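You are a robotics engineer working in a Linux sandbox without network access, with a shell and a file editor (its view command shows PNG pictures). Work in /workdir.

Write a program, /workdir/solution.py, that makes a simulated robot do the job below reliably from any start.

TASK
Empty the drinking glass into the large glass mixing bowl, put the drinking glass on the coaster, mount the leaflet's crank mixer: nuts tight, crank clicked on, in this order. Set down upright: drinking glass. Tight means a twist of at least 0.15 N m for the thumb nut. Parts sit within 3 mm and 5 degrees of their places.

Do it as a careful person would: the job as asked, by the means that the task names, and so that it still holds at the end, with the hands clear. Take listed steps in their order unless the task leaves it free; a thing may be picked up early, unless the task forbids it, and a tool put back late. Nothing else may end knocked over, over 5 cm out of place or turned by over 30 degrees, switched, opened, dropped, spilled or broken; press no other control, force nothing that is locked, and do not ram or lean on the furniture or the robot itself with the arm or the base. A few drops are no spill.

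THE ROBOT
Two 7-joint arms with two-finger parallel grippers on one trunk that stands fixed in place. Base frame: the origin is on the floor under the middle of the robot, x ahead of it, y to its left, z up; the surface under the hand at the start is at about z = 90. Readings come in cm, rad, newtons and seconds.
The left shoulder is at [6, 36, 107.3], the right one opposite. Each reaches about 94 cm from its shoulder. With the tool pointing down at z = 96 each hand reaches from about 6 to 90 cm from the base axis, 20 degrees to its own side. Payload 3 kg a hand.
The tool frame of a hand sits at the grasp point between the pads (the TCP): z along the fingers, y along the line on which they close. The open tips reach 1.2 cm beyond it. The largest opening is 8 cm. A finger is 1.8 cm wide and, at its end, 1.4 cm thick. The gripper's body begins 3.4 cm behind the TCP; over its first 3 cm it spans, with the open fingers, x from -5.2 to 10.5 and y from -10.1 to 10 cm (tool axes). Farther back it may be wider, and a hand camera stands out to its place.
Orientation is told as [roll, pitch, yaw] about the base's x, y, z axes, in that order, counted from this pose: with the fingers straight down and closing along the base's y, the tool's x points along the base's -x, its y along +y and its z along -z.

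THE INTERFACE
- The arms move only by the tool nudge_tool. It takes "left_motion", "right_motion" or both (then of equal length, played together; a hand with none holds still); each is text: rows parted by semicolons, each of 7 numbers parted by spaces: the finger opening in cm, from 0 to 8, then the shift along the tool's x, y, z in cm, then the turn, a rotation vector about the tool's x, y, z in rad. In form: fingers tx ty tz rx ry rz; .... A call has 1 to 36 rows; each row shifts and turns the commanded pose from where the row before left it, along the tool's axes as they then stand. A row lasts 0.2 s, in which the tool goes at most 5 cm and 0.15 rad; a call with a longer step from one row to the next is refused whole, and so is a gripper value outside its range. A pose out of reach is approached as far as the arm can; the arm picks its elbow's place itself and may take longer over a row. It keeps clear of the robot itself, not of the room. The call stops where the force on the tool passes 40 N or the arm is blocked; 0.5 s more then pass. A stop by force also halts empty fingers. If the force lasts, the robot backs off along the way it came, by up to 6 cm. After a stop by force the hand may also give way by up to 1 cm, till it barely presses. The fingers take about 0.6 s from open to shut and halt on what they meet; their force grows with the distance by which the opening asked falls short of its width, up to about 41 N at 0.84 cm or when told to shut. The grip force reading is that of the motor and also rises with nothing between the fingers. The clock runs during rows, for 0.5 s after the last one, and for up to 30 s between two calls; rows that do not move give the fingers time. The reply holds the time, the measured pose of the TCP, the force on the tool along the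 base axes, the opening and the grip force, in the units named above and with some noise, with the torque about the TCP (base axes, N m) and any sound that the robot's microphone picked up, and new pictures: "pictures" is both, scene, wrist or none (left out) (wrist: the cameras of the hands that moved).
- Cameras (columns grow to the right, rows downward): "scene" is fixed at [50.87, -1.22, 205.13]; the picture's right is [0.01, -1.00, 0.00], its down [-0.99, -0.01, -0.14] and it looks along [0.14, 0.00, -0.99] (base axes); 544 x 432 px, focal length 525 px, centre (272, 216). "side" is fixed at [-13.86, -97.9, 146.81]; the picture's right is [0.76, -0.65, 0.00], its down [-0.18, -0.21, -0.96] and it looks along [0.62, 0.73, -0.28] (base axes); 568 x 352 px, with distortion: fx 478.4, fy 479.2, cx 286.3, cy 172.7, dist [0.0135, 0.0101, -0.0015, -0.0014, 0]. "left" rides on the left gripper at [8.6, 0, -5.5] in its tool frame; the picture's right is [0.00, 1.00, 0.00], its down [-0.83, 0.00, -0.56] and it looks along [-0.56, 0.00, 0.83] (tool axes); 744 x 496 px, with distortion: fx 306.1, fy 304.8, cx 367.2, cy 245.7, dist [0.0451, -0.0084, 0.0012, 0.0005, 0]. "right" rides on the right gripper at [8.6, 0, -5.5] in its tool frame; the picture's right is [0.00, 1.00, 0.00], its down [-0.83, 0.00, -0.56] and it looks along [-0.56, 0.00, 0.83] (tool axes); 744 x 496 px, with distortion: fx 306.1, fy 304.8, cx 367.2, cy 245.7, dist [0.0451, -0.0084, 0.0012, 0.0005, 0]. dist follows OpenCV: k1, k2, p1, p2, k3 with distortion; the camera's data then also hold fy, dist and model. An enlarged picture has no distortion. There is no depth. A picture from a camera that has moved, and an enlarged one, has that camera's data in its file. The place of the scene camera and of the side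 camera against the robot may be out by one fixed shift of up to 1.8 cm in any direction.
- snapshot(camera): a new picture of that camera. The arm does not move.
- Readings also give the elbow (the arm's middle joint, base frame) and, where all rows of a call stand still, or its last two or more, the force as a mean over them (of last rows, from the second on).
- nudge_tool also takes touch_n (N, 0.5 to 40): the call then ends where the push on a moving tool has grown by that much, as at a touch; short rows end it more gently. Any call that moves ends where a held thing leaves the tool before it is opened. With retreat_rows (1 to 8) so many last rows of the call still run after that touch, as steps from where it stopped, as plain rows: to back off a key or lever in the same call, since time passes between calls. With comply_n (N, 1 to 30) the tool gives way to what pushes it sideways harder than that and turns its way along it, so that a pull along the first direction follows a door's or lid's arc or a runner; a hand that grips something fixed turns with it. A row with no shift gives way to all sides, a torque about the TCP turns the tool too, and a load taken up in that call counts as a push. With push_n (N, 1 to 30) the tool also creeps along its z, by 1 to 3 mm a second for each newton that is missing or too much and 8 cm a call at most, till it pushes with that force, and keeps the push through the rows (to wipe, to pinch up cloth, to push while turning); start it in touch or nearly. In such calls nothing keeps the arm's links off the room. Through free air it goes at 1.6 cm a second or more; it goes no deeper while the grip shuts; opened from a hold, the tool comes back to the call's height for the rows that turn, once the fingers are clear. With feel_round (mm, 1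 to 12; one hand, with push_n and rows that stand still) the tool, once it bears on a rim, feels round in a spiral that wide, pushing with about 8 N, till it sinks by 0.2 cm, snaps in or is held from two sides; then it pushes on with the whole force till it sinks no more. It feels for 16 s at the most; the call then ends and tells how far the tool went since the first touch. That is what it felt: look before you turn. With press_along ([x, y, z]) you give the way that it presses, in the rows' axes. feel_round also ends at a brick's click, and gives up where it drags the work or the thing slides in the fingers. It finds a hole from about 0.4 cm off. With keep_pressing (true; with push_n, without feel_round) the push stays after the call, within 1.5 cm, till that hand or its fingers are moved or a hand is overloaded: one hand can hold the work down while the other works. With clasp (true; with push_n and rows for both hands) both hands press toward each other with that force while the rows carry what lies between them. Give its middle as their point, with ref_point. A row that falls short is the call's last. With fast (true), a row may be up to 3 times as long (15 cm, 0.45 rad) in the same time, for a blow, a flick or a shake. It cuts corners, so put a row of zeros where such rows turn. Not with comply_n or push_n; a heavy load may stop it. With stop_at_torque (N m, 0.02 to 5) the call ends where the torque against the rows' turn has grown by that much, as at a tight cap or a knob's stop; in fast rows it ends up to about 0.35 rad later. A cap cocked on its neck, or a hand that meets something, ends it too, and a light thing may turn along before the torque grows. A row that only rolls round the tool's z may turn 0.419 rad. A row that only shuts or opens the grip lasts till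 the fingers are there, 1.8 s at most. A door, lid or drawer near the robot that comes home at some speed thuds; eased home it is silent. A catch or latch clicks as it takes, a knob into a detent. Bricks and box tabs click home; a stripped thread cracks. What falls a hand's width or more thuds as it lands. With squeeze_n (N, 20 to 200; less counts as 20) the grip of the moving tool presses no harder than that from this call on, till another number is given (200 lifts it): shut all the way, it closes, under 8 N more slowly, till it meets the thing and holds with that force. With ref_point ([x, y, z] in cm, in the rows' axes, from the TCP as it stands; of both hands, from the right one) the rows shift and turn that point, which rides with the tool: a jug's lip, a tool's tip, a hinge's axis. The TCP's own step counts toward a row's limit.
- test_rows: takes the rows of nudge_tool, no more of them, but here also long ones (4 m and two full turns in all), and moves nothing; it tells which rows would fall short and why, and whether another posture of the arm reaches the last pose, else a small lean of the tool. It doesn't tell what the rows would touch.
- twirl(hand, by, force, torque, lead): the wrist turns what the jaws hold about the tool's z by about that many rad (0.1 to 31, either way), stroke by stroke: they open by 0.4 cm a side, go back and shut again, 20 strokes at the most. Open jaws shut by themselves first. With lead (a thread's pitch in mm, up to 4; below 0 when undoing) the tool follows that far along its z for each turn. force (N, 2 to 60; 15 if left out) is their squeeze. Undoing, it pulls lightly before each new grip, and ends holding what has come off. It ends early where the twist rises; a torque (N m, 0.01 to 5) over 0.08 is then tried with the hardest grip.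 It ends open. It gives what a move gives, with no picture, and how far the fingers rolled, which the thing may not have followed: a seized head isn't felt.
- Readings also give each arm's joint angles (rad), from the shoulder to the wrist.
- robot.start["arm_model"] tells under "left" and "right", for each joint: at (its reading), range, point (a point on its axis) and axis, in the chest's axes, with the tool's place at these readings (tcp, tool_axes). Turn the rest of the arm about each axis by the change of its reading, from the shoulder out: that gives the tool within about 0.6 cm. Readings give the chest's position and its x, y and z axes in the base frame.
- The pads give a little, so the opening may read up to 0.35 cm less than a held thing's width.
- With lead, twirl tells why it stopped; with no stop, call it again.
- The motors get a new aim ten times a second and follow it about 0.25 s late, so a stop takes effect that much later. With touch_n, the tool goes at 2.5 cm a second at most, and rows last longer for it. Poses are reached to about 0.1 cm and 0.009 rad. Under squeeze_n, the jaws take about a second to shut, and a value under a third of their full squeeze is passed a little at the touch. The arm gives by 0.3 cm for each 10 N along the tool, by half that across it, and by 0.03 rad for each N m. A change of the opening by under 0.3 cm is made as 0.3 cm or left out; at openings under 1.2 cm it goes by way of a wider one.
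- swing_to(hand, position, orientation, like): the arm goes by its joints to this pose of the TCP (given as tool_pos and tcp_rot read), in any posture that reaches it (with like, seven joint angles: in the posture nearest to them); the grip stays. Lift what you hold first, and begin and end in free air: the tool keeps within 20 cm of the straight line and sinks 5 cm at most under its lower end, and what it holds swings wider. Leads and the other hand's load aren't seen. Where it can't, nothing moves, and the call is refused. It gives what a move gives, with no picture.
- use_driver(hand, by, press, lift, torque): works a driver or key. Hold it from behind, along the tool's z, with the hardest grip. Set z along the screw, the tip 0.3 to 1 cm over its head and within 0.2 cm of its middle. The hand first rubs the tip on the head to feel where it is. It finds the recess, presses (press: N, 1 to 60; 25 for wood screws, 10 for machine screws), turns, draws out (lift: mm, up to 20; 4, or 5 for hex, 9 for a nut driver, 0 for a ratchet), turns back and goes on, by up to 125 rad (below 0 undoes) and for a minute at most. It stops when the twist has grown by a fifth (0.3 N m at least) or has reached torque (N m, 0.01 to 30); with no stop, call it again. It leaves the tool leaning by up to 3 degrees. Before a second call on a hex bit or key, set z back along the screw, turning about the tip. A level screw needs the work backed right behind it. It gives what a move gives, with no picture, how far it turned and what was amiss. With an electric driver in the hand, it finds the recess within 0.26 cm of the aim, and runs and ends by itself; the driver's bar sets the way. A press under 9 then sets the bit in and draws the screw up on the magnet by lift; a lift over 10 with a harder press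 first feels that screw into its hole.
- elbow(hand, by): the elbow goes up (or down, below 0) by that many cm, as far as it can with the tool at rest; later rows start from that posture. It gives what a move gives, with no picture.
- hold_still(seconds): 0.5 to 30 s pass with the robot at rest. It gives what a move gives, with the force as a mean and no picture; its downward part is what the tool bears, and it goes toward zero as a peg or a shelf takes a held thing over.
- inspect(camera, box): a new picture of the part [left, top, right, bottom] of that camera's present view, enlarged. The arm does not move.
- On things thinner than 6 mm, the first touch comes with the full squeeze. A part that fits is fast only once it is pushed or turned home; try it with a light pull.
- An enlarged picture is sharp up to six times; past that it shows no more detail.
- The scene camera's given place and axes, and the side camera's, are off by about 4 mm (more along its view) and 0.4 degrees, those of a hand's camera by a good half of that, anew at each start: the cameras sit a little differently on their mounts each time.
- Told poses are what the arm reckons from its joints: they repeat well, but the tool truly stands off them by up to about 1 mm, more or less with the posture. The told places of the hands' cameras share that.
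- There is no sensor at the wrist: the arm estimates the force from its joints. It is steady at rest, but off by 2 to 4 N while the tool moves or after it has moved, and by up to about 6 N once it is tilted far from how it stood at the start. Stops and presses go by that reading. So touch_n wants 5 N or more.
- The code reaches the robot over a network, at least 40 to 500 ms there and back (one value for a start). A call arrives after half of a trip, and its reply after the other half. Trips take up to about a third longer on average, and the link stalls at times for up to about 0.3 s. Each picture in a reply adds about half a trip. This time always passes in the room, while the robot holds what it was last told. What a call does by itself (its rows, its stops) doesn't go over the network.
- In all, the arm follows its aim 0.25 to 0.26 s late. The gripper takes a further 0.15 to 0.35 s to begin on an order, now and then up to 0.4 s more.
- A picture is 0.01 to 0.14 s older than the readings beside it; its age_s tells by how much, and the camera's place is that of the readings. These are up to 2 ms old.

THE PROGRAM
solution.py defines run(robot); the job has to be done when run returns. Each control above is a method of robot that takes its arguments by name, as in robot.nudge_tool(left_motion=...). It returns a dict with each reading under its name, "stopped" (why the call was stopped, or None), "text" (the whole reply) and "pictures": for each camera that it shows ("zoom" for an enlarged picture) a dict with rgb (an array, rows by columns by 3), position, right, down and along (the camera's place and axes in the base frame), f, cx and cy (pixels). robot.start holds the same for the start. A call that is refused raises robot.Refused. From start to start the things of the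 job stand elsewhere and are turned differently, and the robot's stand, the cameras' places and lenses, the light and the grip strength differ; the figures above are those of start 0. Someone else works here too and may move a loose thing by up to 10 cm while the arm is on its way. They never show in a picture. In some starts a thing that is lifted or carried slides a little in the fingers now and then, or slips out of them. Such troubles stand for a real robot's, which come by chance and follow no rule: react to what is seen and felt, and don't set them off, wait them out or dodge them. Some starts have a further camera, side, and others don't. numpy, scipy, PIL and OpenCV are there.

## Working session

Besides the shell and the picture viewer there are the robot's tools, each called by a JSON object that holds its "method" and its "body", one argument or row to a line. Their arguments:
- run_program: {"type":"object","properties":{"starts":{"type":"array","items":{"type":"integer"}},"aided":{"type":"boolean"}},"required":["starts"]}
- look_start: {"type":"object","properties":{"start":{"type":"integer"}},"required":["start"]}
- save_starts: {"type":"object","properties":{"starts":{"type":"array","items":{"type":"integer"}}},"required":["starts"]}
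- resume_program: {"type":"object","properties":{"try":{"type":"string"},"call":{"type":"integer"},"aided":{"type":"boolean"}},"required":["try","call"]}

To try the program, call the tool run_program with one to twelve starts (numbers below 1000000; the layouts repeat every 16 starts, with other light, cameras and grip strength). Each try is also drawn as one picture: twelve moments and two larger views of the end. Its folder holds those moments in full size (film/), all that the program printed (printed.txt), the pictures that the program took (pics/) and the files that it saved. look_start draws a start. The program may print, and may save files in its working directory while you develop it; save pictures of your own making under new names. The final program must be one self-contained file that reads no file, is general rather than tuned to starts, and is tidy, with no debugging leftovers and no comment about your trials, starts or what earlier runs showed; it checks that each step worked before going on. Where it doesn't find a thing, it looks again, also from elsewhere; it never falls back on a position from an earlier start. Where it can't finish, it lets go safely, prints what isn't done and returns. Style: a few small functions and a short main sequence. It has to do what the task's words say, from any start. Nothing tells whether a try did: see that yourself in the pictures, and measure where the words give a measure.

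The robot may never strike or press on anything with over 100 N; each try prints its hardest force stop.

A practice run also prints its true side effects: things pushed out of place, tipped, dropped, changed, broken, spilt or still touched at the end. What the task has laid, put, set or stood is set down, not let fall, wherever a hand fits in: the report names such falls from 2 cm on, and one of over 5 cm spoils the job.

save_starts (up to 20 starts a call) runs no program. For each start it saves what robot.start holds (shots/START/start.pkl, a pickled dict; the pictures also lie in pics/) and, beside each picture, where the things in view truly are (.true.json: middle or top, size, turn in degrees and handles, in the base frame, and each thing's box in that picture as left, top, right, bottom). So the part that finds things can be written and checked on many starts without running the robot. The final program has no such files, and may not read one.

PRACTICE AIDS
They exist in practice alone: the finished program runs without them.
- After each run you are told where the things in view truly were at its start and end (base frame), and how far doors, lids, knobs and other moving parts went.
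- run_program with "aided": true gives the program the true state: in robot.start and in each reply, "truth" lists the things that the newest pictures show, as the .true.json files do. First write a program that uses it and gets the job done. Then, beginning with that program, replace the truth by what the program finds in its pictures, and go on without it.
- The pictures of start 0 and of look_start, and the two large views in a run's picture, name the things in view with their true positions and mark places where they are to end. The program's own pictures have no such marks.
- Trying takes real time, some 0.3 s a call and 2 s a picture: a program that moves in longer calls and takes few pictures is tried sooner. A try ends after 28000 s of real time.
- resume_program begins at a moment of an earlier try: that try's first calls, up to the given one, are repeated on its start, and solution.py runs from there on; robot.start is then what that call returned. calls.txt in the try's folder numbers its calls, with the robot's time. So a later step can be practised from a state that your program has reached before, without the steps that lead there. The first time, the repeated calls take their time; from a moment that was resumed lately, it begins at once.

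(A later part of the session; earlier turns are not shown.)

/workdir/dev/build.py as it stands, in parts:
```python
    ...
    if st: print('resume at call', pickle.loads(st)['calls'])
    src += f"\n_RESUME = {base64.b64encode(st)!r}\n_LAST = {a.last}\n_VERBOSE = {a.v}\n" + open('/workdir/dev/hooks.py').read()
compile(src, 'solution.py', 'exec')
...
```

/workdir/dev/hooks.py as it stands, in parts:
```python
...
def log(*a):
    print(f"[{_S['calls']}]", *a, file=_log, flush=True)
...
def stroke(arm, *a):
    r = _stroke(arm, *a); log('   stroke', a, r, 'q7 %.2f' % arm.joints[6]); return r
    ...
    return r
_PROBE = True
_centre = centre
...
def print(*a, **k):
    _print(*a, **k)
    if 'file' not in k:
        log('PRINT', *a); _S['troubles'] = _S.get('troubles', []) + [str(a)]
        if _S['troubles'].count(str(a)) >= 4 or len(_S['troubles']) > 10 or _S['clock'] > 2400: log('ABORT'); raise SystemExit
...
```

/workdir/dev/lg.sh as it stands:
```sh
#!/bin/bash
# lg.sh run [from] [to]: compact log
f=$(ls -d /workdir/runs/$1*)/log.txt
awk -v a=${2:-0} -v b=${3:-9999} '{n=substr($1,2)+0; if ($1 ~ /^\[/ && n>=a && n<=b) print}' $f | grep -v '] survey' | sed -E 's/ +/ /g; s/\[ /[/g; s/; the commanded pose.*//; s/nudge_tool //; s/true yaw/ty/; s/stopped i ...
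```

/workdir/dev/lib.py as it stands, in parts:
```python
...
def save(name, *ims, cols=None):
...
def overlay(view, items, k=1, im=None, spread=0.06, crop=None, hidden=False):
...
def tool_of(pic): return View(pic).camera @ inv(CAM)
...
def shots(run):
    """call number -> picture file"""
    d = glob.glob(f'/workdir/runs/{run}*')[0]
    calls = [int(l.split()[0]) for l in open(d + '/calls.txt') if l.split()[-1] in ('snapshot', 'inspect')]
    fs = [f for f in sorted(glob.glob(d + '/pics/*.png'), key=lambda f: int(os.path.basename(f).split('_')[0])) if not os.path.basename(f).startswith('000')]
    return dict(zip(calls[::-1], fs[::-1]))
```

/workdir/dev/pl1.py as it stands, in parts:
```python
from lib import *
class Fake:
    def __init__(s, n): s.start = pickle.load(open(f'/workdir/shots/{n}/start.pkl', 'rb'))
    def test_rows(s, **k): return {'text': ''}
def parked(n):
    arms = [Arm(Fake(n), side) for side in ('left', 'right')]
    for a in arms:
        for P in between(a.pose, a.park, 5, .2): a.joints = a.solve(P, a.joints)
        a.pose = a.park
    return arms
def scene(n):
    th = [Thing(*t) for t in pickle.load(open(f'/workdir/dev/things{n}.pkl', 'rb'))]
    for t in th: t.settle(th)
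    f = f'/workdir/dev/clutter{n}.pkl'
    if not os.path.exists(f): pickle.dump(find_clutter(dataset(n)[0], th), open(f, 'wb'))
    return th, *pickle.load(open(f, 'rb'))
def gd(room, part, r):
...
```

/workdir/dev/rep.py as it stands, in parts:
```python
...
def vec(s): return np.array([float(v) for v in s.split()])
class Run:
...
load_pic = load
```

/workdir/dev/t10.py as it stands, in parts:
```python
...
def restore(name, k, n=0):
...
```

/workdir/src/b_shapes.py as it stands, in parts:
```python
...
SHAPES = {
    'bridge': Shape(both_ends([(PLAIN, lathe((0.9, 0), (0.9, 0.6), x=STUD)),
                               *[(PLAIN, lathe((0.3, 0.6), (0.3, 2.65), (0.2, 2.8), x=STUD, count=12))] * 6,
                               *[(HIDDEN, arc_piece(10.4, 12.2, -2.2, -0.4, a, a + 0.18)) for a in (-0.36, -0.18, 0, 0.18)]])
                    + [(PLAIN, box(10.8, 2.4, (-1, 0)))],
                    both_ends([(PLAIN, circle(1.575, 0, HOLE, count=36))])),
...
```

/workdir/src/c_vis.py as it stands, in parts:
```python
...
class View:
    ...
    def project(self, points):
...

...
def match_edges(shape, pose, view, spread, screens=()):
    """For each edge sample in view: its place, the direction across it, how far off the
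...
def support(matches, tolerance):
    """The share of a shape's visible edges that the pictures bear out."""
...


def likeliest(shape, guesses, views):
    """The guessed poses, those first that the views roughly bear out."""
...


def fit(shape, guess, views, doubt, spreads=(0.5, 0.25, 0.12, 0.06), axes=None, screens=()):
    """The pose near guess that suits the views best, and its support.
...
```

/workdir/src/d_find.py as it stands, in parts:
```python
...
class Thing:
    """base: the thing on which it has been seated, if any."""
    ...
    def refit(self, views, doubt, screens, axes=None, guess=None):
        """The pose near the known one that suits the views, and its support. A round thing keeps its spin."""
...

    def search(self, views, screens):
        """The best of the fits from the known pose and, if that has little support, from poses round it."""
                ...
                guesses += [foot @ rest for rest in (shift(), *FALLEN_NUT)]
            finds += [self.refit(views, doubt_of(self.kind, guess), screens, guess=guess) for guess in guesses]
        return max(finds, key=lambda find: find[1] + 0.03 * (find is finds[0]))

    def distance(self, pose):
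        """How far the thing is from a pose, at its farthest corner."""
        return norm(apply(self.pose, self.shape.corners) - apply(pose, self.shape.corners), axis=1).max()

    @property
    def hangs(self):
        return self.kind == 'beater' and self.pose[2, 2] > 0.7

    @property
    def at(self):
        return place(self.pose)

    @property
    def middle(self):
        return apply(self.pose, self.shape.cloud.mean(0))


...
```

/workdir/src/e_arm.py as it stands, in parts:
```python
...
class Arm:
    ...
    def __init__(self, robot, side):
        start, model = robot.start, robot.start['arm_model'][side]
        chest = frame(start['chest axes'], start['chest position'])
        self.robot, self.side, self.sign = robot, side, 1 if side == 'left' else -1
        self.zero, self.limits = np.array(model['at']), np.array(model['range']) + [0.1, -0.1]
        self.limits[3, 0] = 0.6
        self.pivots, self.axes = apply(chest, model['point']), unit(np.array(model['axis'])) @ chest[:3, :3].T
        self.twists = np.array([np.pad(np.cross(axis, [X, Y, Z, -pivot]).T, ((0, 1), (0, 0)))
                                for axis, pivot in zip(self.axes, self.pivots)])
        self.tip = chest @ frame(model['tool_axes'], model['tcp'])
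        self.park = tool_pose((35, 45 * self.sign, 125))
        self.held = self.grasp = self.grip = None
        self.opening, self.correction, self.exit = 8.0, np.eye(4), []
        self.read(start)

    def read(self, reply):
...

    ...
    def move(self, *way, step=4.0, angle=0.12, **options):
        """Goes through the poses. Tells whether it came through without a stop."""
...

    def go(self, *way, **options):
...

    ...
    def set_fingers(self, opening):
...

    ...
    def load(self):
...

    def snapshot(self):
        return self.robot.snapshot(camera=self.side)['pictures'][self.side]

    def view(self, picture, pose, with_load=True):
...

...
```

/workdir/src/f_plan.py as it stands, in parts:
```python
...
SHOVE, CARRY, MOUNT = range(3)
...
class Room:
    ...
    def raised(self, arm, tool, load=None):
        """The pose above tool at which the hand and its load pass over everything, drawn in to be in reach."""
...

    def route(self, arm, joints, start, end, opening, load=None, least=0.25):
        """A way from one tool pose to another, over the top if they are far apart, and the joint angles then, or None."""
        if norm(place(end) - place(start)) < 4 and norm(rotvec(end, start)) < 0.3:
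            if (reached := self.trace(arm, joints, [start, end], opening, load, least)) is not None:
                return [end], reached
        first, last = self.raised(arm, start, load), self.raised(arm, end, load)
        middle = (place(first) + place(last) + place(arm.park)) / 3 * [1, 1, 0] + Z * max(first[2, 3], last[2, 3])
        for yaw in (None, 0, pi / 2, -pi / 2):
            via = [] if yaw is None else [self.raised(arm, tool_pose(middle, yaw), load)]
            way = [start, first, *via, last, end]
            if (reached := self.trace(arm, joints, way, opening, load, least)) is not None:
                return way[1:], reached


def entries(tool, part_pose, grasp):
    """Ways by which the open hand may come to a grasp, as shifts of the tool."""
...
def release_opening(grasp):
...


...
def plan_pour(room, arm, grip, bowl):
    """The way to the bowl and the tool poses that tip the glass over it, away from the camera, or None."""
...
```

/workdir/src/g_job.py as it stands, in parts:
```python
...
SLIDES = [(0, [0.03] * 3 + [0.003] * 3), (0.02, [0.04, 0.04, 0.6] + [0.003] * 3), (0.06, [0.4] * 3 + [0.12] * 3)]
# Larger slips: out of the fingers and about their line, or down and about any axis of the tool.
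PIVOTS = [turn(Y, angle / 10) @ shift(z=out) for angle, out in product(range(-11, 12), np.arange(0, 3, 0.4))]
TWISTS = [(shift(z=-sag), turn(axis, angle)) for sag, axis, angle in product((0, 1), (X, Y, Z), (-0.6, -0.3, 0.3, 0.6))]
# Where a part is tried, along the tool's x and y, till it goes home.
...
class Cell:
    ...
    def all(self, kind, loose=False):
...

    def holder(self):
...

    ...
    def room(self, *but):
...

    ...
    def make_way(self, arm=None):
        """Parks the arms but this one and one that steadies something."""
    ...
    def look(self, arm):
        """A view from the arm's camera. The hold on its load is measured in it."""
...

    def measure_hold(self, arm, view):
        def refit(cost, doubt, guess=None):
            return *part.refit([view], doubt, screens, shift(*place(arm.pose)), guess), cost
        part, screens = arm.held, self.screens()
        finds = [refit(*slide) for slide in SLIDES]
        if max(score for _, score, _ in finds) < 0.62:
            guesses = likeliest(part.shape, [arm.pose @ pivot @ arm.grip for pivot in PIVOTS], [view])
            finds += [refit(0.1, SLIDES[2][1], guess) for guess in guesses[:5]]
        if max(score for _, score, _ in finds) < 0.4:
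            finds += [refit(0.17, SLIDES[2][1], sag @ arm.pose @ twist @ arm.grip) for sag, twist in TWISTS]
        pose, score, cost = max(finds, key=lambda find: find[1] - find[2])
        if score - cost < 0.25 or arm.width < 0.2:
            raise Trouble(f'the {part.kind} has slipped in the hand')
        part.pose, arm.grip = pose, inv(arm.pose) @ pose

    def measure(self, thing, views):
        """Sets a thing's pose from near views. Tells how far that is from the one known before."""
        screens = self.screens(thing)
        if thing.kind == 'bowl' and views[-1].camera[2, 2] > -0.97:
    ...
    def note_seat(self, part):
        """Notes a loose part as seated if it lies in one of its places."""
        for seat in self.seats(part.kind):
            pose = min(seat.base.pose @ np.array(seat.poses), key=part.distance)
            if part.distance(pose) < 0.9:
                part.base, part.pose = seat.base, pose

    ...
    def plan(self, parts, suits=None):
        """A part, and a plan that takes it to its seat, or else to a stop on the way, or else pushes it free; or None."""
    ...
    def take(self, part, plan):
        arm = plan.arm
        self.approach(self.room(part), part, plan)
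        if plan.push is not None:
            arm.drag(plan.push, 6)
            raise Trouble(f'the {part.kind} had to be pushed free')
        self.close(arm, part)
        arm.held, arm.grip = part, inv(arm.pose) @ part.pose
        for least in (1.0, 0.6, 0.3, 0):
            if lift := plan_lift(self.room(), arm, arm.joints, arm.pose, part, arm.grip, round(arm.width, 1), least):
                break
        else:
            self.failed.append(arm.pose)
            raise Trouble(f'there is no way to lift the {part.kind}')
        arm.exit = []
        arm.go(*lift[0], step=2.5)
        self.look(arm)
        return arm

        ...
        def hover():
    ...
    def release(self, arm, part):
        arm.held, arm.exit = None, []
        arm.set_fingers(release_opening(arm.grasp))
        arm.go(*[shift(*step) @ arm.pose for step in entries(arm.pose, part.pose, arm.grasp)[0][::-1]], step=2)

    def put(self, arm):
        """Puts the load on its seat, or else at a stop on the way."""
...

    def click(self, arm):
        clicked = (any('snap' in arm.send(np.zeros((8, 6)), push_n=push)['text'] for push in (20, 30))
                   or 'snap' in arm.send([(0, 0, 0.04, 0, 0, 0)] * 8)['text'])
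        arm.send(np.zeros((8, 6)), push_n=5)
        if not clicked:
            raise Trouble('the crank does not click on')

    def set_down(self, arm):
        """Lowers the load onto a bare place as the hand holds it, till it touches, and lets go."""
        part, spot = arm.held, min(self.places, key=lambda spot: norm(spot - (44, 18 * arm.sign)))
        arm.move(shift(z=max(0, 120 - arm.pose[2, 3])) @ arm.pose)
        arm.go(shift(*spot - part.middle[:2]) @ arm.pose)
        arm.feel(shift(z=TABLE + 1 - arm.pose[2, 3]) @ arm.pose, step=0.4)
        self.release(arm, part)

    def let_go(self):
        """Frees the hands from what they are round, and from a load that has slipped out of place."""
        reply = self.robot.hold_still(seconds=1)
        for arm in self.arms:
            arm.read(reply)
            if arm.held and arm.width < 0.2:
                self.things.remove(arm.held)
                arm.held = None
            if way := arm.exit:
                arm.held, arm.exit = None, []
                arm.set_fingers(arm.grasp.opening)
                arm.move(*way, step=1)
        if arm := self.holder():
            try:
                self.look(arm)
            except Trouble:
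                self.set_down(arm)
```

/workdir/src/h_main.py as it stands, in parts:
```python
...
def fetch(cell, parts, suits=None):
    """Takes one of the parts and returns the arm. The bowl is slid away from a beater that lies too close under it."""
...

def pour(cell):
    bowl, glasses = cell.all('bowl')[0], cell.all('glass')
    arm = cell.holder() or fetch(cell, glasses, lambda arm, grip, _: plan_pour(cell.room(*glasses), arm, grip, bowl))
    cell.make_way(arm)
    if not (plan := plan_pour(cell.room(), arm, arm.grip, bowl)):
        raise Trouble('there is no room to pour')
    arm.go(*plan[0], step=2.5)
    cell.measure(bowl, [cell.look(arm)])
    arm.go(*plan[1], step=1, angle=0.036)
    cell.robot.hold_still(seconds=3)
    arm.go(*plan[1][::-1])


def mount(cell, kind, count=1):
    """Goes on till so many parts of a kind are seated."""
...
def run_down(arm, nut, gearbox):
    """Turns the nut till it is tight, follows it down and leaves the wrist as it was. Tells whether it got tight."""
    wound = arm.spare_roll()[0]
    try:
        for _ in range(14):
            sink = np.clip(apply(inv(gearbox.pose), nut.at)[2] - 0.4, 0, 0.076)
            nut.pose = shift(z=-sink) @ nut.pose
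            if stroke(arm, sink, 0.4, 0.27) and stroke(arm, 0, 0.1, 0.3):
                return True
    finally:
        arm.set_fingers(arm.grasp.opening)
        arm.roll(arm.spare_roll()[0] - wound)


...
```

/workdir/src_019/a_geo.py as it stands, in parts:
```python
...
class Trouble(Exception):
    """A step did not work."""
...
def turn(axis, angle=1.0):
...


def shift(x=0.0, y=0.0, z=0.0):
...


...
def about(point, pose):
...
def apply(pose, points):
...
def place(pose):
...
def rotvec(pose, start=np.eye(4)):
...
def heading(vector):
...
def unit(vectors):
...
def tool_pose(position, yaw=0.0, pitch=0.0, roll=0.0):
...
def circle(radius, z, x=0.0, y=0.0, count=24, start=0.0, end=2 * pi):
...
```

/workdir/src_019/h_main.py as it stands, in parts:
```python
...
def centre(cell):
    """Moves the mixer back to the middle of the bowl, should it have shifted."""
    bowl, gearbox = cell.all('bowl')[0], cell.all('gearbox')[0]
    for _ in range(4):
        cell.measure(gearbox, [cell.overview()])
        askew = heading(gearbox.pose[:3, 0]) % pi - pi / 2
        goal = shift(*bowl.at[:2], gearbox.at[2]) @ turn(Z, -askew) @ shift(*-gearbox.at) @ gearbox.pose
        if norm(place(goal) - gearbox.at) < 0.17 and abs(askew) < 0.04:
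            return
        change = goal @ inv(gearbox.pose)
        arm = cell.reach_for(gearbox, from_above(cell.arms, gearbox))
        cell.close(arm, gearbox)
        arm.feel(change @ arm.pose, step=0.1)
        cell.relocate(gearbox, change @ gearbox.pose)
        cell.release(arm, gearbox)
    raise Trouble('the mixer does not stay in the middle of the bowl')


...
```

View /workdir/pics/m.png

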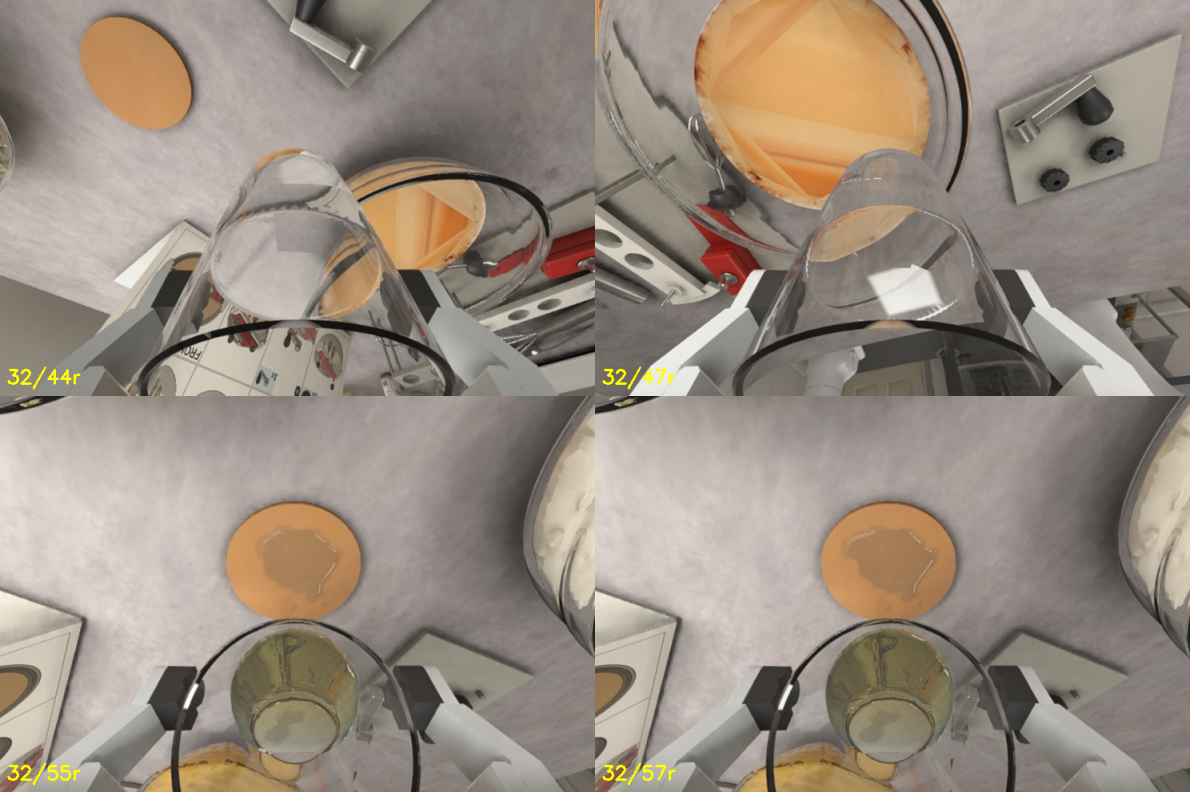

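```bash
cd /workdir/dev && export OMP_NUM_THREADS=1 && cat > t14.py <<'E'
from t10 import *
name='024_start32'; c = restore(name, 1); arm = c.holder(); part = arm.held; R = Run(name)
r0 = next(r for r in R.rec if r['call'] == 42); g0 = inv(R.view(42).tool) @ r0['est']
p = load_pic(R.shots[55]); arm.pose = tool_of(p); arm.width = 7.95; v = arm.view(p, arm.pose, False)
G = [(a, o, x) for a in np.arange(-1.5, 1.51, .1) for o in np.arange(0, 3.3, .4) for x in (-1, -.5, 0, .5, 1)]
P = [arm.pose @ shift(x) @ turn(Y, a) @ shift(z=o) @ g0 for a, o, x in G]
t0 = time.time(); S = [support(match_edges(part.shape, q, v, .3), .3) for q in P]; print(time.time() - t0)
for i in np.argsort(S)[::-1][:8]:
    pose, sc = part.refit([v], SLIDES[2][1], [], shift(*place(arm.pose)), P[i]); g = inv(arm.pose) @ pose
    print(np.round(G[i], 2), '%.2f %.2f' % (S[i], sc), np.degrees(rotvec(g @ inv(g0))).round(1), place(inv(g)).round(2))
    if i == np.argmax(S): save('m', overlay(v, [(part.shape, pose)]))
print([r['err'] for r in R.rec if r['call'] == 55])
E
python t14.py
```

```text
1.9699358940124512
[-1.4  2.4 -0.5] 0.53 0.51 [  0.8 -79.2   0.7] [-0.09 -0.34 10.8 ]
[-1.5  3.2  0.5] 0.53 0.47 [ -0.2 -83.5  -0.1] [-0.03 -0.22 10.73]
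[-1.5  1.6 -1. ] 0.53 0.51 [ -0.6 -83.   -0.6] [-0.11 -0.25 10.68]
[-1.3  2.  -1. ] 0.52 0.56 [ -0.9 -74.8  -0.7] [-0.33 -0.44 10.71]
[-1.5  2.8  0. ] 0.52 0.48 [  0.8 -83.1   0.7] [ 0.05 -0.23 10.78]
[-1.4  1.6 -1. ] 0.52 0.54 [ -0.8 -78.6  -0.7] [-0.23 -0.35 10.7 ]
[-1.5  2.  -0.5] 0.51 0.49 [ -0.7 -83.7  -0.6] [-0.09 -0.24 10.65]
[-1.4  2.8  0. ] 0.50 0.51 [  0.9 -79.8   0.7] [-0.06 -0.32 10.79]
[]
```

```bash
cd /workdir/dev && export OMP_NUM_THREADS=1 && ls ../runs/024_start32 | grep -v "^ov_\|^state" | head -20; ls ../runs/024_start32/pics | sed -n '30,50p'; cat > t14.py <<'E'
from t10 import *
name='024_start32'; c = restore(name, 1); arm = c.holder(); part = arm.held; R = Run(name)
r0 = next(r for r in R.rec if r['call'] == 42); g0 = inv(R.view(42).tool) @ r0['est']
p = load_pic(R.shots[55]); arm.pose = tool_of(p); arm.width = 7.95; v = arm.view(p, arm.pose, False)
ims = []
for a in (-.9, -1.0, -1.1, -1.3):
    pose, sc = part.refit([v], [1, .2, 1, .003, .003, .003], [], shift(*place(arm.pose)), arm.pose @ turn(Y, a) @ shift(z=2) @ g0)
    best = max([fit(part.shape, arm.pose @ shift(x) @ turn(Y, a) @ shift(z=o) @ g0, [v], [1, 1, 1, .003, .003, .003]) for x in (-1, 0, 1) for o in (1, 2, 3)], key=lambda f: f[1])
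    pose, sc = best; g = inv(arm.pose) @ pose
    print(a, '%.2f' % sc, place(inv(g)).round(2))
    im = overlay(v, [(part.shape, pose)])
    for u in v.project(apply(pose, np.r_[circle(3, 0, count=40), circle(2.8, 1, count=40)])): cv2.circle(im, tuple((u * 16).astype(int)), 14, (255, 255, 0), -1, cv2.LINE_AA, 4)
    ims.append(im[250:, 170:570])
save('m', *[cv2.resize(i, None, fx=1.5, fy=1.5) for i in ims], cols=2)
E
python t14.py
```

```text
calls.txt
film
film.png
log.txt
pics
printed.txt
solution.py
051_right.png
054_right.json
054_right.png
058_right.json
058_right.png
069_right.json
069_right.png
072_right.json
072_right.png
085_left.json
085_left.png
088_left.json
088_left.png
092_left.json
092_left.png
095_left.json
095_left.png
101_right.json
101_right.png
104_right.json
104_right.png
-0.9 0.51 [-0.71 -0.85 10.36]
-1.0 0.54 [-0.66 -0.8  10.49]
-1.1 0.55 [-0.58 -0.72 10.59]
-1.3 0.56 [-0.33 -0.48 10.7 ]
```

View /workdir/pics/m.png

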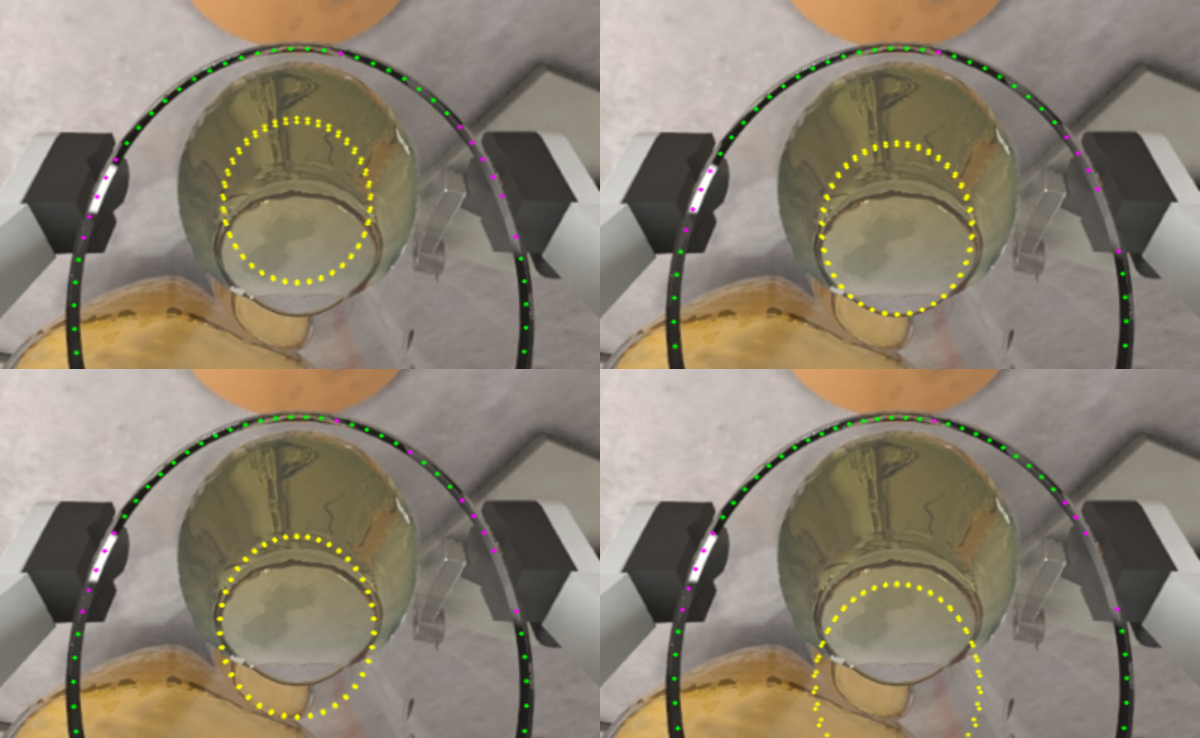

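```bash
cd /workdir && grep -h "held glass" runs/02[0-4]_start*/log.txt | awk '{for(i=1;i<=NF;i++) if($i=="w") w=$(i+1); printf "%s%s ", $1, w}' | fold -w 200 | head -20; echo; W=170 dev/lg.sh 024_start28 40 75 | cut -c1-170 | head -30
```

```text
[43]7.62 [46]7.62 [54]7.62 [59]7.62 [43]7.74 [46]7.74 [54]7.74 [59]7.74 [43]7.75 [46]7.75 [54]7.75 [59]7.75 [43]7.68 [46]7.67 [54]7.67 [59]7.67 [43]7.76 [46]7.76 [54]7.76 [59]7.76 [43]7.76 [46]7.76 [5
4]7.75 [59]7.75 [43]7.61 [46]7.61 [54]7.61 [59]7.61 [43]7.7 [46]7.7 [54]7.67 [59]7.67 [43]7.73 [46]7.73 [54]7.72 [59]7.72 [43]7.75 [46]7.75 [54]7.72 [59]7.72 [43]7.75 [46]7.75 [54]7.75 [59]7.75 [43]7.
68 [46]7.68 [54]7.67 [59]7.67 [44]7.7 [47]7.7 [44]7.66 [47]7.66 [44]7.67 [47]7.67 [44]7.99 [47]7.99 [44]7.72 [47]7.72 [44]7.74 [47]7.74 [44]7.74 [47]7.74 [44]7.69 [47]7.69 [44]7.7 [47]7.7 [55]7.7 [60]
7.7 [44]7.66 [47]7.66 [55]7.64 [60]7.63 [44]8.01 [47]8.01 [55]7.98 [58]7.98 [61]7.98 [63]7.98 [66]7.98 [69]7.98 [71]7.98 [74]7.98 [77]7.98 [80]7.98 [83]7.98 [86]7.98 [89]7.98 [92]7.98 [95]7.98 [98]7.9
8 [101]7.98 [104]7.98 [107]7.98 [110]7.98 [142]7.98 [145]7.98 [148]7.98 [151]7.98 [154]7.98 [157]7.98 [160]7.98 [162]7.98 [165]7.98 [168]7.98 [171]7.98 [174]7.98 [177]7.98 [180]7.98 [183]7.98 [186]7.9
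8 [188]7.98 [191]7.98 [194]7.98 [197]7.98 [200]7.98 [232]7.98 [235]7.98 [238]7.98 [242]7.98 [245]7.98 [247]7.98 [250]7.98 [253]7.98 [257]7.98 [260]7.98 [264]7.98 [267]7.98 [271]7.98 [274]7.98 [278]7.9
8 [281]7.98 [285]7.98 [288]7.98 [292]7.98 [295]7.98 [327]7.98 [331]7.98 [334]7.98 [338]7.98 [341]7.98 [343]7.98 [346]7.98 [349]7.98 [353]7.98 [356]7.98 [359]7.98 [362]7.98 [366]7.98 [369]7.98 [373]7.9
8 [376]7.98 [380]7.98 [383]7.98 [387]7.98 [44]7.75 [47]7.75 [55]7.72 [60]7.72 [44]7.75 [47]7.75 [55]7.72 [60]7.72 [44]7.74 [47]7.74 [55]7.72 [57]7.72 [62]7.72 [44]7.75 [47]7.75 [44]7.7 [47]7.7 [55]7.6
9 [60]7.69 
[40] at [69.59 -13.28 97.97] lean 0 yaw 0 q [0.33 0.47 0.02 1.65 -0. 1.02 0.34]
[42] meas glass [0.64] n1 moved 0.07 at [69.54 -13.28 95.4 ] yaw 0.0 tilt 0.0 ERR [0.04 -0.08 0. ] ty 164.0 tilt 0
[42] closed 7.7 32.2
[44] held glass [0.02, 0.04, 0.05] 0.44 slid 2.48 w 8.01 at [70.19 -13.25 110.49] yaw -0.1 tilt 16.7 ERR [0.79 0.05 2.09] ty 169.0 tilt 1
[47] held glass [0.13, 0.3, 0.32] 0.36 slid 0.33 w 8.01 at [59.52 -3. 107.82] yaw 154.4 tilt 0.4 ERR [-1.28 0.4 1.42] ty -37.0 tilt 17
[47] meas bowl [0.33] n1 moved 0.00 at [64.78 5.02 95.15] yaw 0.0 tilt 0.0 ERR [-0.22 0.02 -0.05] ty -90.0 tilt 0
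[51] ==== step 1 mount glass clock 114.6 real 436
[53] lower glass on coaster [69.09 -29.18 99.01] lean 17 yaw 150
[55] held glass [0.29, 0.29, 0.3] 0.4 slid 0.00 w 7.98 at [69.14 -29.28 98.02] yaw 149.7 tilt 0.3 ERR [-1.26 0.42 1.42] ty -42.0 tilt 16
[55] meas coaster [0.39, 0.39, 0.39, 0.33, 0.33, 0.37, 0.39] n1 moved 0.32 at [69.41 -29.07 90.3 ] yaw -0.3 tilt 0.0 ERR [0.41 0.03 0. ] ty -107.0 tilt 0
[57] right [69.41, -28.96, 101.0] F [1.6, -1.1, 2.9] op 7.98 ["r 5: TOUCH
[58] held glass [0.22, 0.28, 0.31] 0.37 slid 0.15 w 7.98 at [69.51 -29.06 98.14] yaw 149.8 tilt 0.4 ERR [-1.19 0.34 1.54] ty -42.0 tilt 16
[58] lowered False off [0.15 -0. 2.14] dist 2.18 q [0.09 0.23 0.05 2.01 -0.3 0.69 -2.27]
[59] lower glass on coaster [69.32 -28.97 98.86] lean 17 yaw 150
[61] held glass [0.29, 0.29, 0.29] 0.38 slid 0.00 w 7.98 at [69.47 -29.1 98.11] yaw 149.3 tilt 0.6 ERR [-1.23 0.4 1.51] ty -42.0 tilt 16
[61] meas coaster [0.4, 0.4, 0.4, 0.29, 0.38, 0.39, 0.4] n1 moved 0.45 at [69.79 -28.85 90.3 ] yaw -0.3 tilt 0.0 ERR [0.69 0.15 0. ] ty -107.0 tilt 0
[63] held glass [0.3, 0.3, 0.3] 0.39 slid 0.00 w 7.98 at [69.6 -28.93 98.11] yaw 149.7 tilt 1.0 ERR [-1.2 0.37 1.61] ty -41.0 tilt 16
[63] meas coaster [0.38, 0.38, 0.38, 0.3, 0.41, 0.39, 0.38] n2 moved 0.05 at [69.78 -28.79 90.3 ] yaw -0.3 tilt 0.0 ERR [0.68 0.21 0. ] ty -107.0 tilt 0
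[64] right [69.87, -28.74, 100.98] F [2.7, -2.1, 2.0] op 7.98 ["r 4: TOUCH
[65] right [69.86, -28.71, 100.98] F [1.8, -1.7, 1.8] op 7.98 ["r 5: TOUCH
[66] held glass [0.3, 0.3, 0.3] 0.38 slid 0.01 w 7.98 at [69.93 -28.82 98.12] yaw 149.8 tilt 0.5 ERR [-1.07 0.38 1.62] ty -41.0 tilt 15
[66] lowered False off [0.1 -0.04 2.12] dist 2.16 q [0.09 0.24 0.06 1.98 -0.29 0.71 -2.28]
[67] lower glass on coaster [69.69 -28.69 98.86] lean 17 yaw 150
[69] held glass [0.3, 0.31, 0.32] 0.39 slid 0.01 w 7.98 at [69.83 -28.84 98.11] yaw 149.7 tilt 0.2 ERR [-1.07 0.36 1.61] ty -42.0 tilt 15
[69] meas coaster [0.38, 0.38, 0.38, 0.31, 0.35, 0.37, 0.37] n1 moved 0.32 at [69.99 -28.54 90.3 ] yaw -0.3 tilt 0.0 ERR [0.79 0.26 0. ] ty -107.0 tilt 0
[71] held glass [0.3, 0.32, 0.32] 0.39 slid 0.12 w 7.98 at [69.9 -28.57 97.97] yaw 149.6 tilt 0.5 ERR [-1.1 0.33 1.47] ty -42.0 tilt 15
[71] lowered False off [-0.1 -0.07 1.97] dist 2.00 q [0.09 0.24 0.06 1.98 -0.31 0.7 -2.25]
[72] lower glass on coaster [69.89 -28.44 98.99] lean 17 yaw 150
[74] held glass [0.33, 0.32, 0.34] 0.38 slid 0.00 w 7.98 at [69.93 -28.46 97.95] yaw 149.7 tilt 0.0 ERR [-1.17 0.34 1.45] ty -42.0 tilt 15
[74] meas coaster [0.38, 0.39, 0.38, 0.39, 0.37, 0.36, 0.37] n1 moved 0.36 at [70.1 -28.2 90.3] yaw -0.3 tilt 0.0 ERR [0.9 0.5 0. ] ty -107.0 tilt 0
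```

```bash
cd /workdir && grep -l "held glass.*w 7.99" runs/02[0-4]_start*/log.txt; python - <<'E'
import re
def sub(f, a, b):
    s = open(f).read(); assert s.count(a) == 1, (f, a, s.count(a)); open(f, 'w').write(s.replace(a, b))
g, h, e, f = ['src/%s.py' % n for n in ('g_job', 'h_main', 'e_arm', 'f_plan')]
sub(g, '''PIVOTS = [turn(Y, angle / 10) @ shift(z=out) for angle, out in product(range(-11, 12), np.arange(0, 3, 0.4))]
''', '''PIVOTS = [turn(Y, angle / 10) @ shift(side / 2, 0, out)
          for angle, side, out in product(range(-10, 11), range(-2, 3), np.arange(0, 3, 0.4))]
''')
sub(g, '''        finds = [refit(*slide) for slide in SLIDES]
        if max(score for _, score, _ in finds) < 0.62:
            guesses = likeliest(part.shape, [arm.pose @ pivot @ arm.grip for pivot in PIVOTS], [view])
            finds += [refit(0.1, SLIDES[2][1], guess) for guess in guesses[:5]]
        if max(score for _, score, _ in finds) < 0.4:
            finds += [refit(0.17, SLIDES[2][1], sag @ arm.pose @ twist @ arm.grip) for sag, twist in TWISTS]
        pose, score, cost = max(finds, key=lambda find: find[1] - find[2])
        if score - cost < 0.25 or arm.width < 0.2:
            raise Trouble(f'the {part.kind} has slipped in the hand')
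        part.pose, arm.grip = pose, inv(arm.pose) @ pose
''', '''        finds = [refit(*slide) for slide in SLIDES]
        # The glass tapers, so it cannot slip far unless the opening changes.
        firm = part.kind == 'glass' and abs(arm.width - arm.held_width) < 0.08
        if max(score for _, score, _ in finds) < 0.62 and not firm:
            start = inv(arm.grasp.pose)
            guesses = likeliest(part.shape, [arm.pose @ pivot @ start for pivot in PIVOTS], [view])
            finds += [refit(0.1, [0.4] * 3 + [0.03] * 3, guess) for guess in guesses[:5]]
        if max(score for _, score, _ in finds) < 0.4 and part.kind != 'glass':
            finds += [refit(0.17, SLIDES[2][1], sag @ arm.pose @ twist @ arm.grip) for sag, twist in TWISTS]
        pose, score, cost = max(finds, key=lambda find: find[1] - find[2])
        if score - cost < 0.25 and not firm or arm.width < 0.2:
            raise Trouble(f'the {part.kind} has slipped in the hand')
        part.pose, arm.grip = pose, inv(arm.pose) @ pose
''')
sub(g, '''        arm.held, arm.grip = part, inv(arm.pose) @ part.pose
''', '''        arm.held, arm.grip, arm.held_width = part, inv(arm.pose) @ part.pose, arm.width
''')
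sub(e, '''        self.held = self.grasp = self.grip = None
''', '''        self.held = self.held_width = self.grasp = self.grip = None
''')
sub(e, '''    def snapshot(self):
''', '''    @property
    def glass_slipped(self):
        return self.held.kind == 'glass' and self.held.distance(self.pose @ inv(self.grasp.pose)) > 1.2

    def snapshot(self):
''')
sub(f, '''        for yaw in (None, 0, pi / 2, -pi / 2):
            via = [] if yaw is None else [self.raised(arm, tool_pose(middle, yaw), load)]
''', '''        upright = load and load[0] is SHAPES['glass']
        lean = turn(Z, -heading(-start[:3, 0])) @ shift(*-place(start)) @ start if upright else turn(Y, pi)
        for yaw in (None, 0, pi / 2, -pi / 2):
            via = [] if yaw is None else [self.raised(arm, shift(*middle) @ turn(Z, yaw) @ lean, load)]
''')
sub(g, '''            if part.distance(pose) < 0.9:
''', '''            if part.distance(pose) < 0.9:
''')
sub(g, '''        for _ in range(4):
            arm.go(hover())
''', '''        for _ in range(4):
            if norm(rotvec(hover(), arm.pose)) > 0.35:
                break
            arm.go(hover())
''')
sub(g, '''        arm.held, arm.exit = None, []
        arm.set_fingers(release_opening(arm.grasp))
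        arm.go(*[shift(*step) @ arm.pose for step in entries(arm.pose, part.pose, arm.grasp)[0][::-1]], step=2)
''', '''        """Opens the hand and draws it off. A glass that has slipped is wedged by its rim, so the hand first slides down it."""
        wedged, arm.held, arm.exit = arm.held and arm.glass_slipped, None, []
        arm.set_fingers(release_opening(arm.grasp))
        if wedged:
            arm.move(part.pose @ arm.grasp.pose, step=0.3, angle=0.05, touch_n=30)
        steps = entries(arm.pose, part.pose, arm.grasp)[0][::-1]
        arm.go(*[shift(*step * (1.3 if wedged else 1)) @ arm.pose for step in steps], step=2)
''')
sub(g, '''        """Lowers the load onto a bare place as the hand holds it, till it touches, and lets go."""
        part, spot = arm.held, min(self.places, key=lambda spot: norm(spot - (44, 18 * arm.sign)))
        arm.move(shift(z=max(0, 120 - arm.pose[2, 3])) @ arm.pose)
''', '''        """Lowers the load onto a bare place till it touches, the glass upright, and lets go."""
        part, spot = arm.held, min(self.places, key=lambda spot: norm(spot - (44, 18 * arm.sign)))
        tilt = unit(np.cross(part.pose[:3, 2], Z)) * np.arccos(min(1, part.pose[2, 2])) * (part.kind == 'glass')
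        arm.move(shift(z=max(0, 120 - arm.pose[2, 3])) @ about(place(arm.pose), turn(tilt)) @ arm.pose)
''')
sub(g, '''            except Trouble:
                self.set_down(arm)
''', '''            except Trouble:
                return self.set_down(arm)
            if arm.glass_slipped:
                arm.grasp = arm.grasp._replace(use=CARRY)
                self.put(arm)
''')
sub(h, '''    arm.go(*plan[0], step=2.5)
    cell.measure(bowl, [cell.look(arm)])
    arm.go(*plan[1], step=1, angle=0.036)
    cell.robot.hold_still(seconds=3)
    arm.go(*plan[1][::-1])
''', '''    arm.go(*plan[0], step=2.5)
    cell.measure(bowl, [cell.look(arm)])
    if arm.glass_slipped or not tip(cell, arm, plan[1] @ arm.grip):
        raise Trouble('the glass has slipped and is not empty yet')
''')
sub(h, '''def pour(cell):
''', '''def tip(cell, arm, poses):
    """Takes the glass through the poses and back, by the hold that it has then. Tells whether it has run empty."""
    glass = arm.held
    try:
        arm.go(*poses @ inv(arm.grip), step=1, angle=0.036)
        arm.read(cell.robot.hold_still(seconds=3))
        cell.look(arm)
        return glass.pose[2, 2] < -0.1
    finally:
        arm.go(*[pose @ inv(arm.grip) for pose in poses[::-1] if pose[2, 2] > min(glass.pose[2, 2], 0.99)])


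def pour(cell):
''')
sub(h, '''    if not (plan := plan_pour(cell.room(), arm, arm.grip, bowl)):
        raise Trouble('there is no room to pour')
''', '''    if arm.glass_slipped or not (plan := plan_pour(cell.room(), arm, arm.grip, bowl)):
        raise Trouble('the glass cannot be poured as it is held')
''')
sub(h, '''            if stroke(arm, sink, 0.4, 0.27) and stroke(arm, 0, 0.1, 0.3):
''', '''            if stroke(arm, sink, 0.4, 0.27) and stroke(arm, 0, 0.1, 0.3) and stroke(arm, 0, 0.1, 0.27):
''')
sub('dev/hooks.py', '_PROBE = True', '_PROBE = False')
E
sed -n '/^def tip/,/^def mount/p' src/h_main.py
```

```text
runs/023_start29/log.txt
def tip(cell, arm, poses):
    """Takes the glass through the poses and back, by the hold that it has then. Tells whether it has run empty."""
    glass = arm.held
    try:
        arm.go(*poses @ inv(arm.grip), step=1, angle=0.036)
        arm.read(cell.robot.hold_still(seconds=3))
        cell.look(arm)
        return glass.pose[2, 2] < -0.1
    finally:
        arm.go(*[pose @ inv(arm.grip) for pose in poses[::-1] if pose[2, 2] > min(glass.pose[2, 2], 0.99)])


def pour(cell):
    bowl, glasses = cell.all('bowl')[0], cell.all('glass')
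    arm = cell.holder() or fetch(cell, glasses, lambda arm, grip, _: plan_pour(cell.room(*glasses), arm, grip, bowl))
    cell.make_way(arm)
    if arm.glass_slipped or not (plan := plan_pour(cell.room(), arm, arm.grip, bowl)):
        raise Trouble('the glass cannot be poured as it is held')
    arm.go(*plan[0], step=2.5)
    cell.measure(bowl, [cell.look(arm)])
    if arm.glass_slipped or not tip(cell, arm, plan[1] @ arm.grip):
        raise Trouble('the glass has slipped and is not empty yet')


def mount(cell, kind, count=1):
```

```bash
cd /workdir && python - <<'E'
def sub(f, a, b):
    s = open(f).read(); assert s.count(a) == 1, (f, a, s.count(a)); open(f, 'w').write(s.replace(a, b))
g, h = 'src/g_job.py', 'src/h_main.py'
s = open(h).read(); a = s.index('def pour(cell):'); b = s.index('def mount(cell')
s = s[:a] + '''def pour(cell):
    """Empties the glass into the bowl. A glass that cannot be poured as it is held is set down and taken anew."""
    bowl, glasses = cell.all('bowl')[0], cell.all('glass')
    for _ in range(4):
        arm = cell.holder() or fetch(cell, glasses, lambda arm, grip, _: plan_pour(cell.room(*glasses), arm, grip, bowl))
        cell.make_way(arm)
        if not arm.glass_slipped and (plan := plan_pour(cell.room(), arm, arm.grip, bowl)):
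            arm.go(*plan[0], step=2.5)
            cell.measure(bowl, [cell.look(arm)])
            if not arm.glass_slipped and tip(cell, arm, plan[1] @ arm.grip):
                return
        cell.put_aside(arm)
    raise Trouble('the glass does not get empty')


''' + s[b:]
open(h, 'w').write(s)
sub(g, '''                arm.grasp = arm.grasp._replace(use=CARRY)
                self.put(arm)
''', '''                self.put_aside(arm)
''')
sub(g, '''    def click(self, arm):
''', '''    def put_aside(self, arm):
        arm.grasp = arm.grasp._replace(use=CARRY)
        self.put(arm)

    def click(self, arm):
''')
sub(g, "            if part.distance(pose) < 0.9:\n", "            if part.distance(pose) < (0.4 if part.kind == 'glass' else 0.9):\n")
E
grep -H "meas coaster" runs/02[0-4]_start*/log.txt | grep -v 024_start28 | sed 's/runs\///; s/\/log.txt//; s/at \[.*ERR/ERR/; s/true yaw.*//; s/, 0\.[0-9]*//g' | cut -c1-110; cat > dev/t15.py <<'E'
from rep import *
for f in sorted(glob.glob('/workdir/runs/02[0-4]_start*/state_01.pkl')):
    st = pickle.load(open(f, 'rb')); log = open(os.path.dirname(f) + '/log.txt').read()
    m = re.search(r'meas coaster .* at \[(.*?)\] yaw.*ERR \[(.*?)\]', log)
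    if m: print(f[-24:-13], next(place(d['pose']) for d in st['things'] if d['kind'] == 'coaster')[:2] - (vec(m[1]) - vec(m[2]))[:2], vec(m[2])[:2])
E
cd dev; python t15.py
```

```text
021_start18:[54]   meas coaster [0.51] n1 moved 0.34 ERR [-0.05 -0.16  0.  ] 
021_start23:[54]   meas coaster [0.61] n1 moved 0.10 ERR [ 0.02 -0.06  0.  ] 
021_start25:[54]   meas coaster [0.6] n1 moved 0.30 ERR [-0.14 -0.07  0.  ] 
021_start26:[54]   meas coaster [0.61] n1 moved 0.28 ERR [-0.06 -0.25  0.  ] 
022_start16:[54]   meas coaster [0.57] n1 moved 0.09 ERR [-0.07  0.03  0.  ] 
022_start17:[54]   meas coaster [0.53] n1 moved 0.11 ERR [ 0.07 -0.18  0.  ] 
022_start19:[54]   meas coaster [0.55] n1 moved 0.19 ERR [0.14 0.18 0.  ] 
022_start20:[54]   meas coaster [0.57] n1 moved 0.06 ERR [0.05 0.05 0.  ] 
022_start21:[54]   meas coaster [0.54] n1 moved 0.13 ERR [0.04 0.1  0.  ] 
022_start22:[54]   meas coaster [0.59] n1 moved 0.29 ERR [-0.29  0.07  0.  ] 
022_start25:[54]   meas coaster [0.62] n1 moved 0.29 ERR [-0.14 -0.07  0.  ] 
022_start26:[54]   meas coaster [0.62] n1 moved 0.27 ERR [-0.03 -0.24  0.  ] 
024_start24:[55]   meas coaster [0.57] n1 moved 0.29 ERR [-0.21  0.12  0.  ] 
024_start27:[55]   meas coaster [0.52] n1 moved 0.23 ERR [-0.01 -0.17  0.  ] 
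024_start29:[55]   meas coaster [0.56] n1 moved 0.07 ERR [ 0.05 -0.16  0.  ] 
024_start30:[55]   meas coaster [0.52] n1 moved 0.23 ERR [0.   0.28 0.  ] 
024_start31:[55]   meas coaster [0.59] n1 moved 0.37 ERR [0.23 0.02 0.  ] 
024_start31:[57]   meas coaster [0.59] n2 moved 0.03 ERR [0.22 0.02 0.  ] 
024_start42:[55]   meas coaster [0.47] n1 moved 0.12 ERR [-0.29  0.    0.  ] 
021_start18 [ 0.291 -0.157] [-0.05 -0.16]
021_start23 [0.09  0.014] [ 0.02 -0.06]
021_start25 [0.127 0.072] [-0.14 -0.07]
021_start26 [ 0.107 -0.023] [-0.06 -0.25]
022_start16 [-0.046  0.123] [-0.07  0.03]
022_start17 [-0.02  -0.113] [ 0.07 -0.18]
022_start19 [0.066 0.01 ] [0.14 0.18]
022_start20 [ 0.064 -0.009] [0.05 0.05]
022_start21 [ 0.022 -0.031] [0.04 0.1 ]
022_start22 [0.    0.051] [-0.29  0.07]
022_start25 [0.113 0.075] [-0.14 -0.07]
022_start26 [ 0.131 -0.027] [-0.03 -0.24]Traceback (most recent call last):
  File "/workdir/dev/t15.py", line 3, in <module>
    st = pickle.load(open(f, 'rb')); log = open(os.path.dirname(f) + '/log.txt').read()
EOFError: Ran out of input
```

```bash
cd /workdir/dev && export OMP_NUM_THREADS=1 && cat > t15.py <<'E'
from rep import *
ims = []
for d in sorted(glob.glob('/workdir/runs/02[124]_start*')):
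    if d.endswith(('024_start28', '024_start32')): continue
    try: R = Run(os.path.basename(d))
    except Exception: continue
    r = next((r for r in R.rec if r['kind'] == 'coaster'), None)
    if not r: continue
    out = []
    for load_ in (False, True):
        v = R.view(r['call'], load=load_); th = Thing('coaster', r['true'] @ shift(.1, -.1)); pose, sc = th.search([v], [])
        out += [place(pose - r['true']), round(sc, 2)]
        if len(ims) < 6: ims.append(overlay(v, [(th.shape, pose)])[80:420, 170:570])
    print(d[-11:], *out)
save('m', *ims, cols=4 - 2 + 2)
E
python t15.py
```

```text
021_start18 [-0.166 -0.154 -0.003] 0.61 [-0.041 -0.151 -0.019] 0.62
021_start23 [ 0.018 -0.063 -0.012] 0.62 [ 0.019 -0.06   0.001] 0.73
021_start25 [-0.139 -0.061 -0.006] 0.6 [-0.14  -0.066 -0.008] 0.74
021_start26 [-0.052 -0.269 -0.013] 0.61 [-0.053 -0.265 -0.014] 0.75
022_start16 [-0.074  0.034 -0.011] 0.61 [-0.094 -0.042 -0.004] 0.73
022_start17 [ 0.071 -0.175 -0.025] 0.52 [ 0.07  -0.174 -0.022] 0.63
022_start19 [ 0.147  0.185 -0.015] 0.61 [ 0.146  0.099 -0.005] 0.68
022_start20 [ 0.05   0.047 -0.015] 0.6 [ 0.18   0.018 -0.023] 0.62
022_start21 [ 0.039  0.097 -0.006] 0.62 [ 0.152  0.023 -0.025] 0.64
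022_start22 [-0.291  0.058 -0.013] 0.62 [-0.175  0.033 -0.028] 0.63
022_start25 [-0.143 -0.072 -0.005] 0.62 [-0.141 -0.065 -0.006] 0.74
022_start26 [-0.032 -0.226 -0.027] 0.63 [-0.022 -0.28  -0.003] 0.71
024_start24 [-0.218  0.13  -0.013] 0.58 [-0.216  0.124 -0.012] 0.73
024_start27 [-0.003 -0.169  0.003] 0.59 [ 0.05  -0.184 -0.011] 0.66
024_start29 [ 0.071 -0.168 -0.006] 0.58 [ 0.171 -0.165 -0.023] 0.66
024_start30 [-0.     0.28  -0.012] 0.51 [-0.001  0.281 -0.016] 0.63
024_start31 [ 0.234  0.022 -0.02 ] 0.59 [ 0.234  0.022 -0.018] 0.71
024_start42 [-0.288  0.005 -0.01 ] 0.46 [-0.288  0.004 -0.011] 0.57
```

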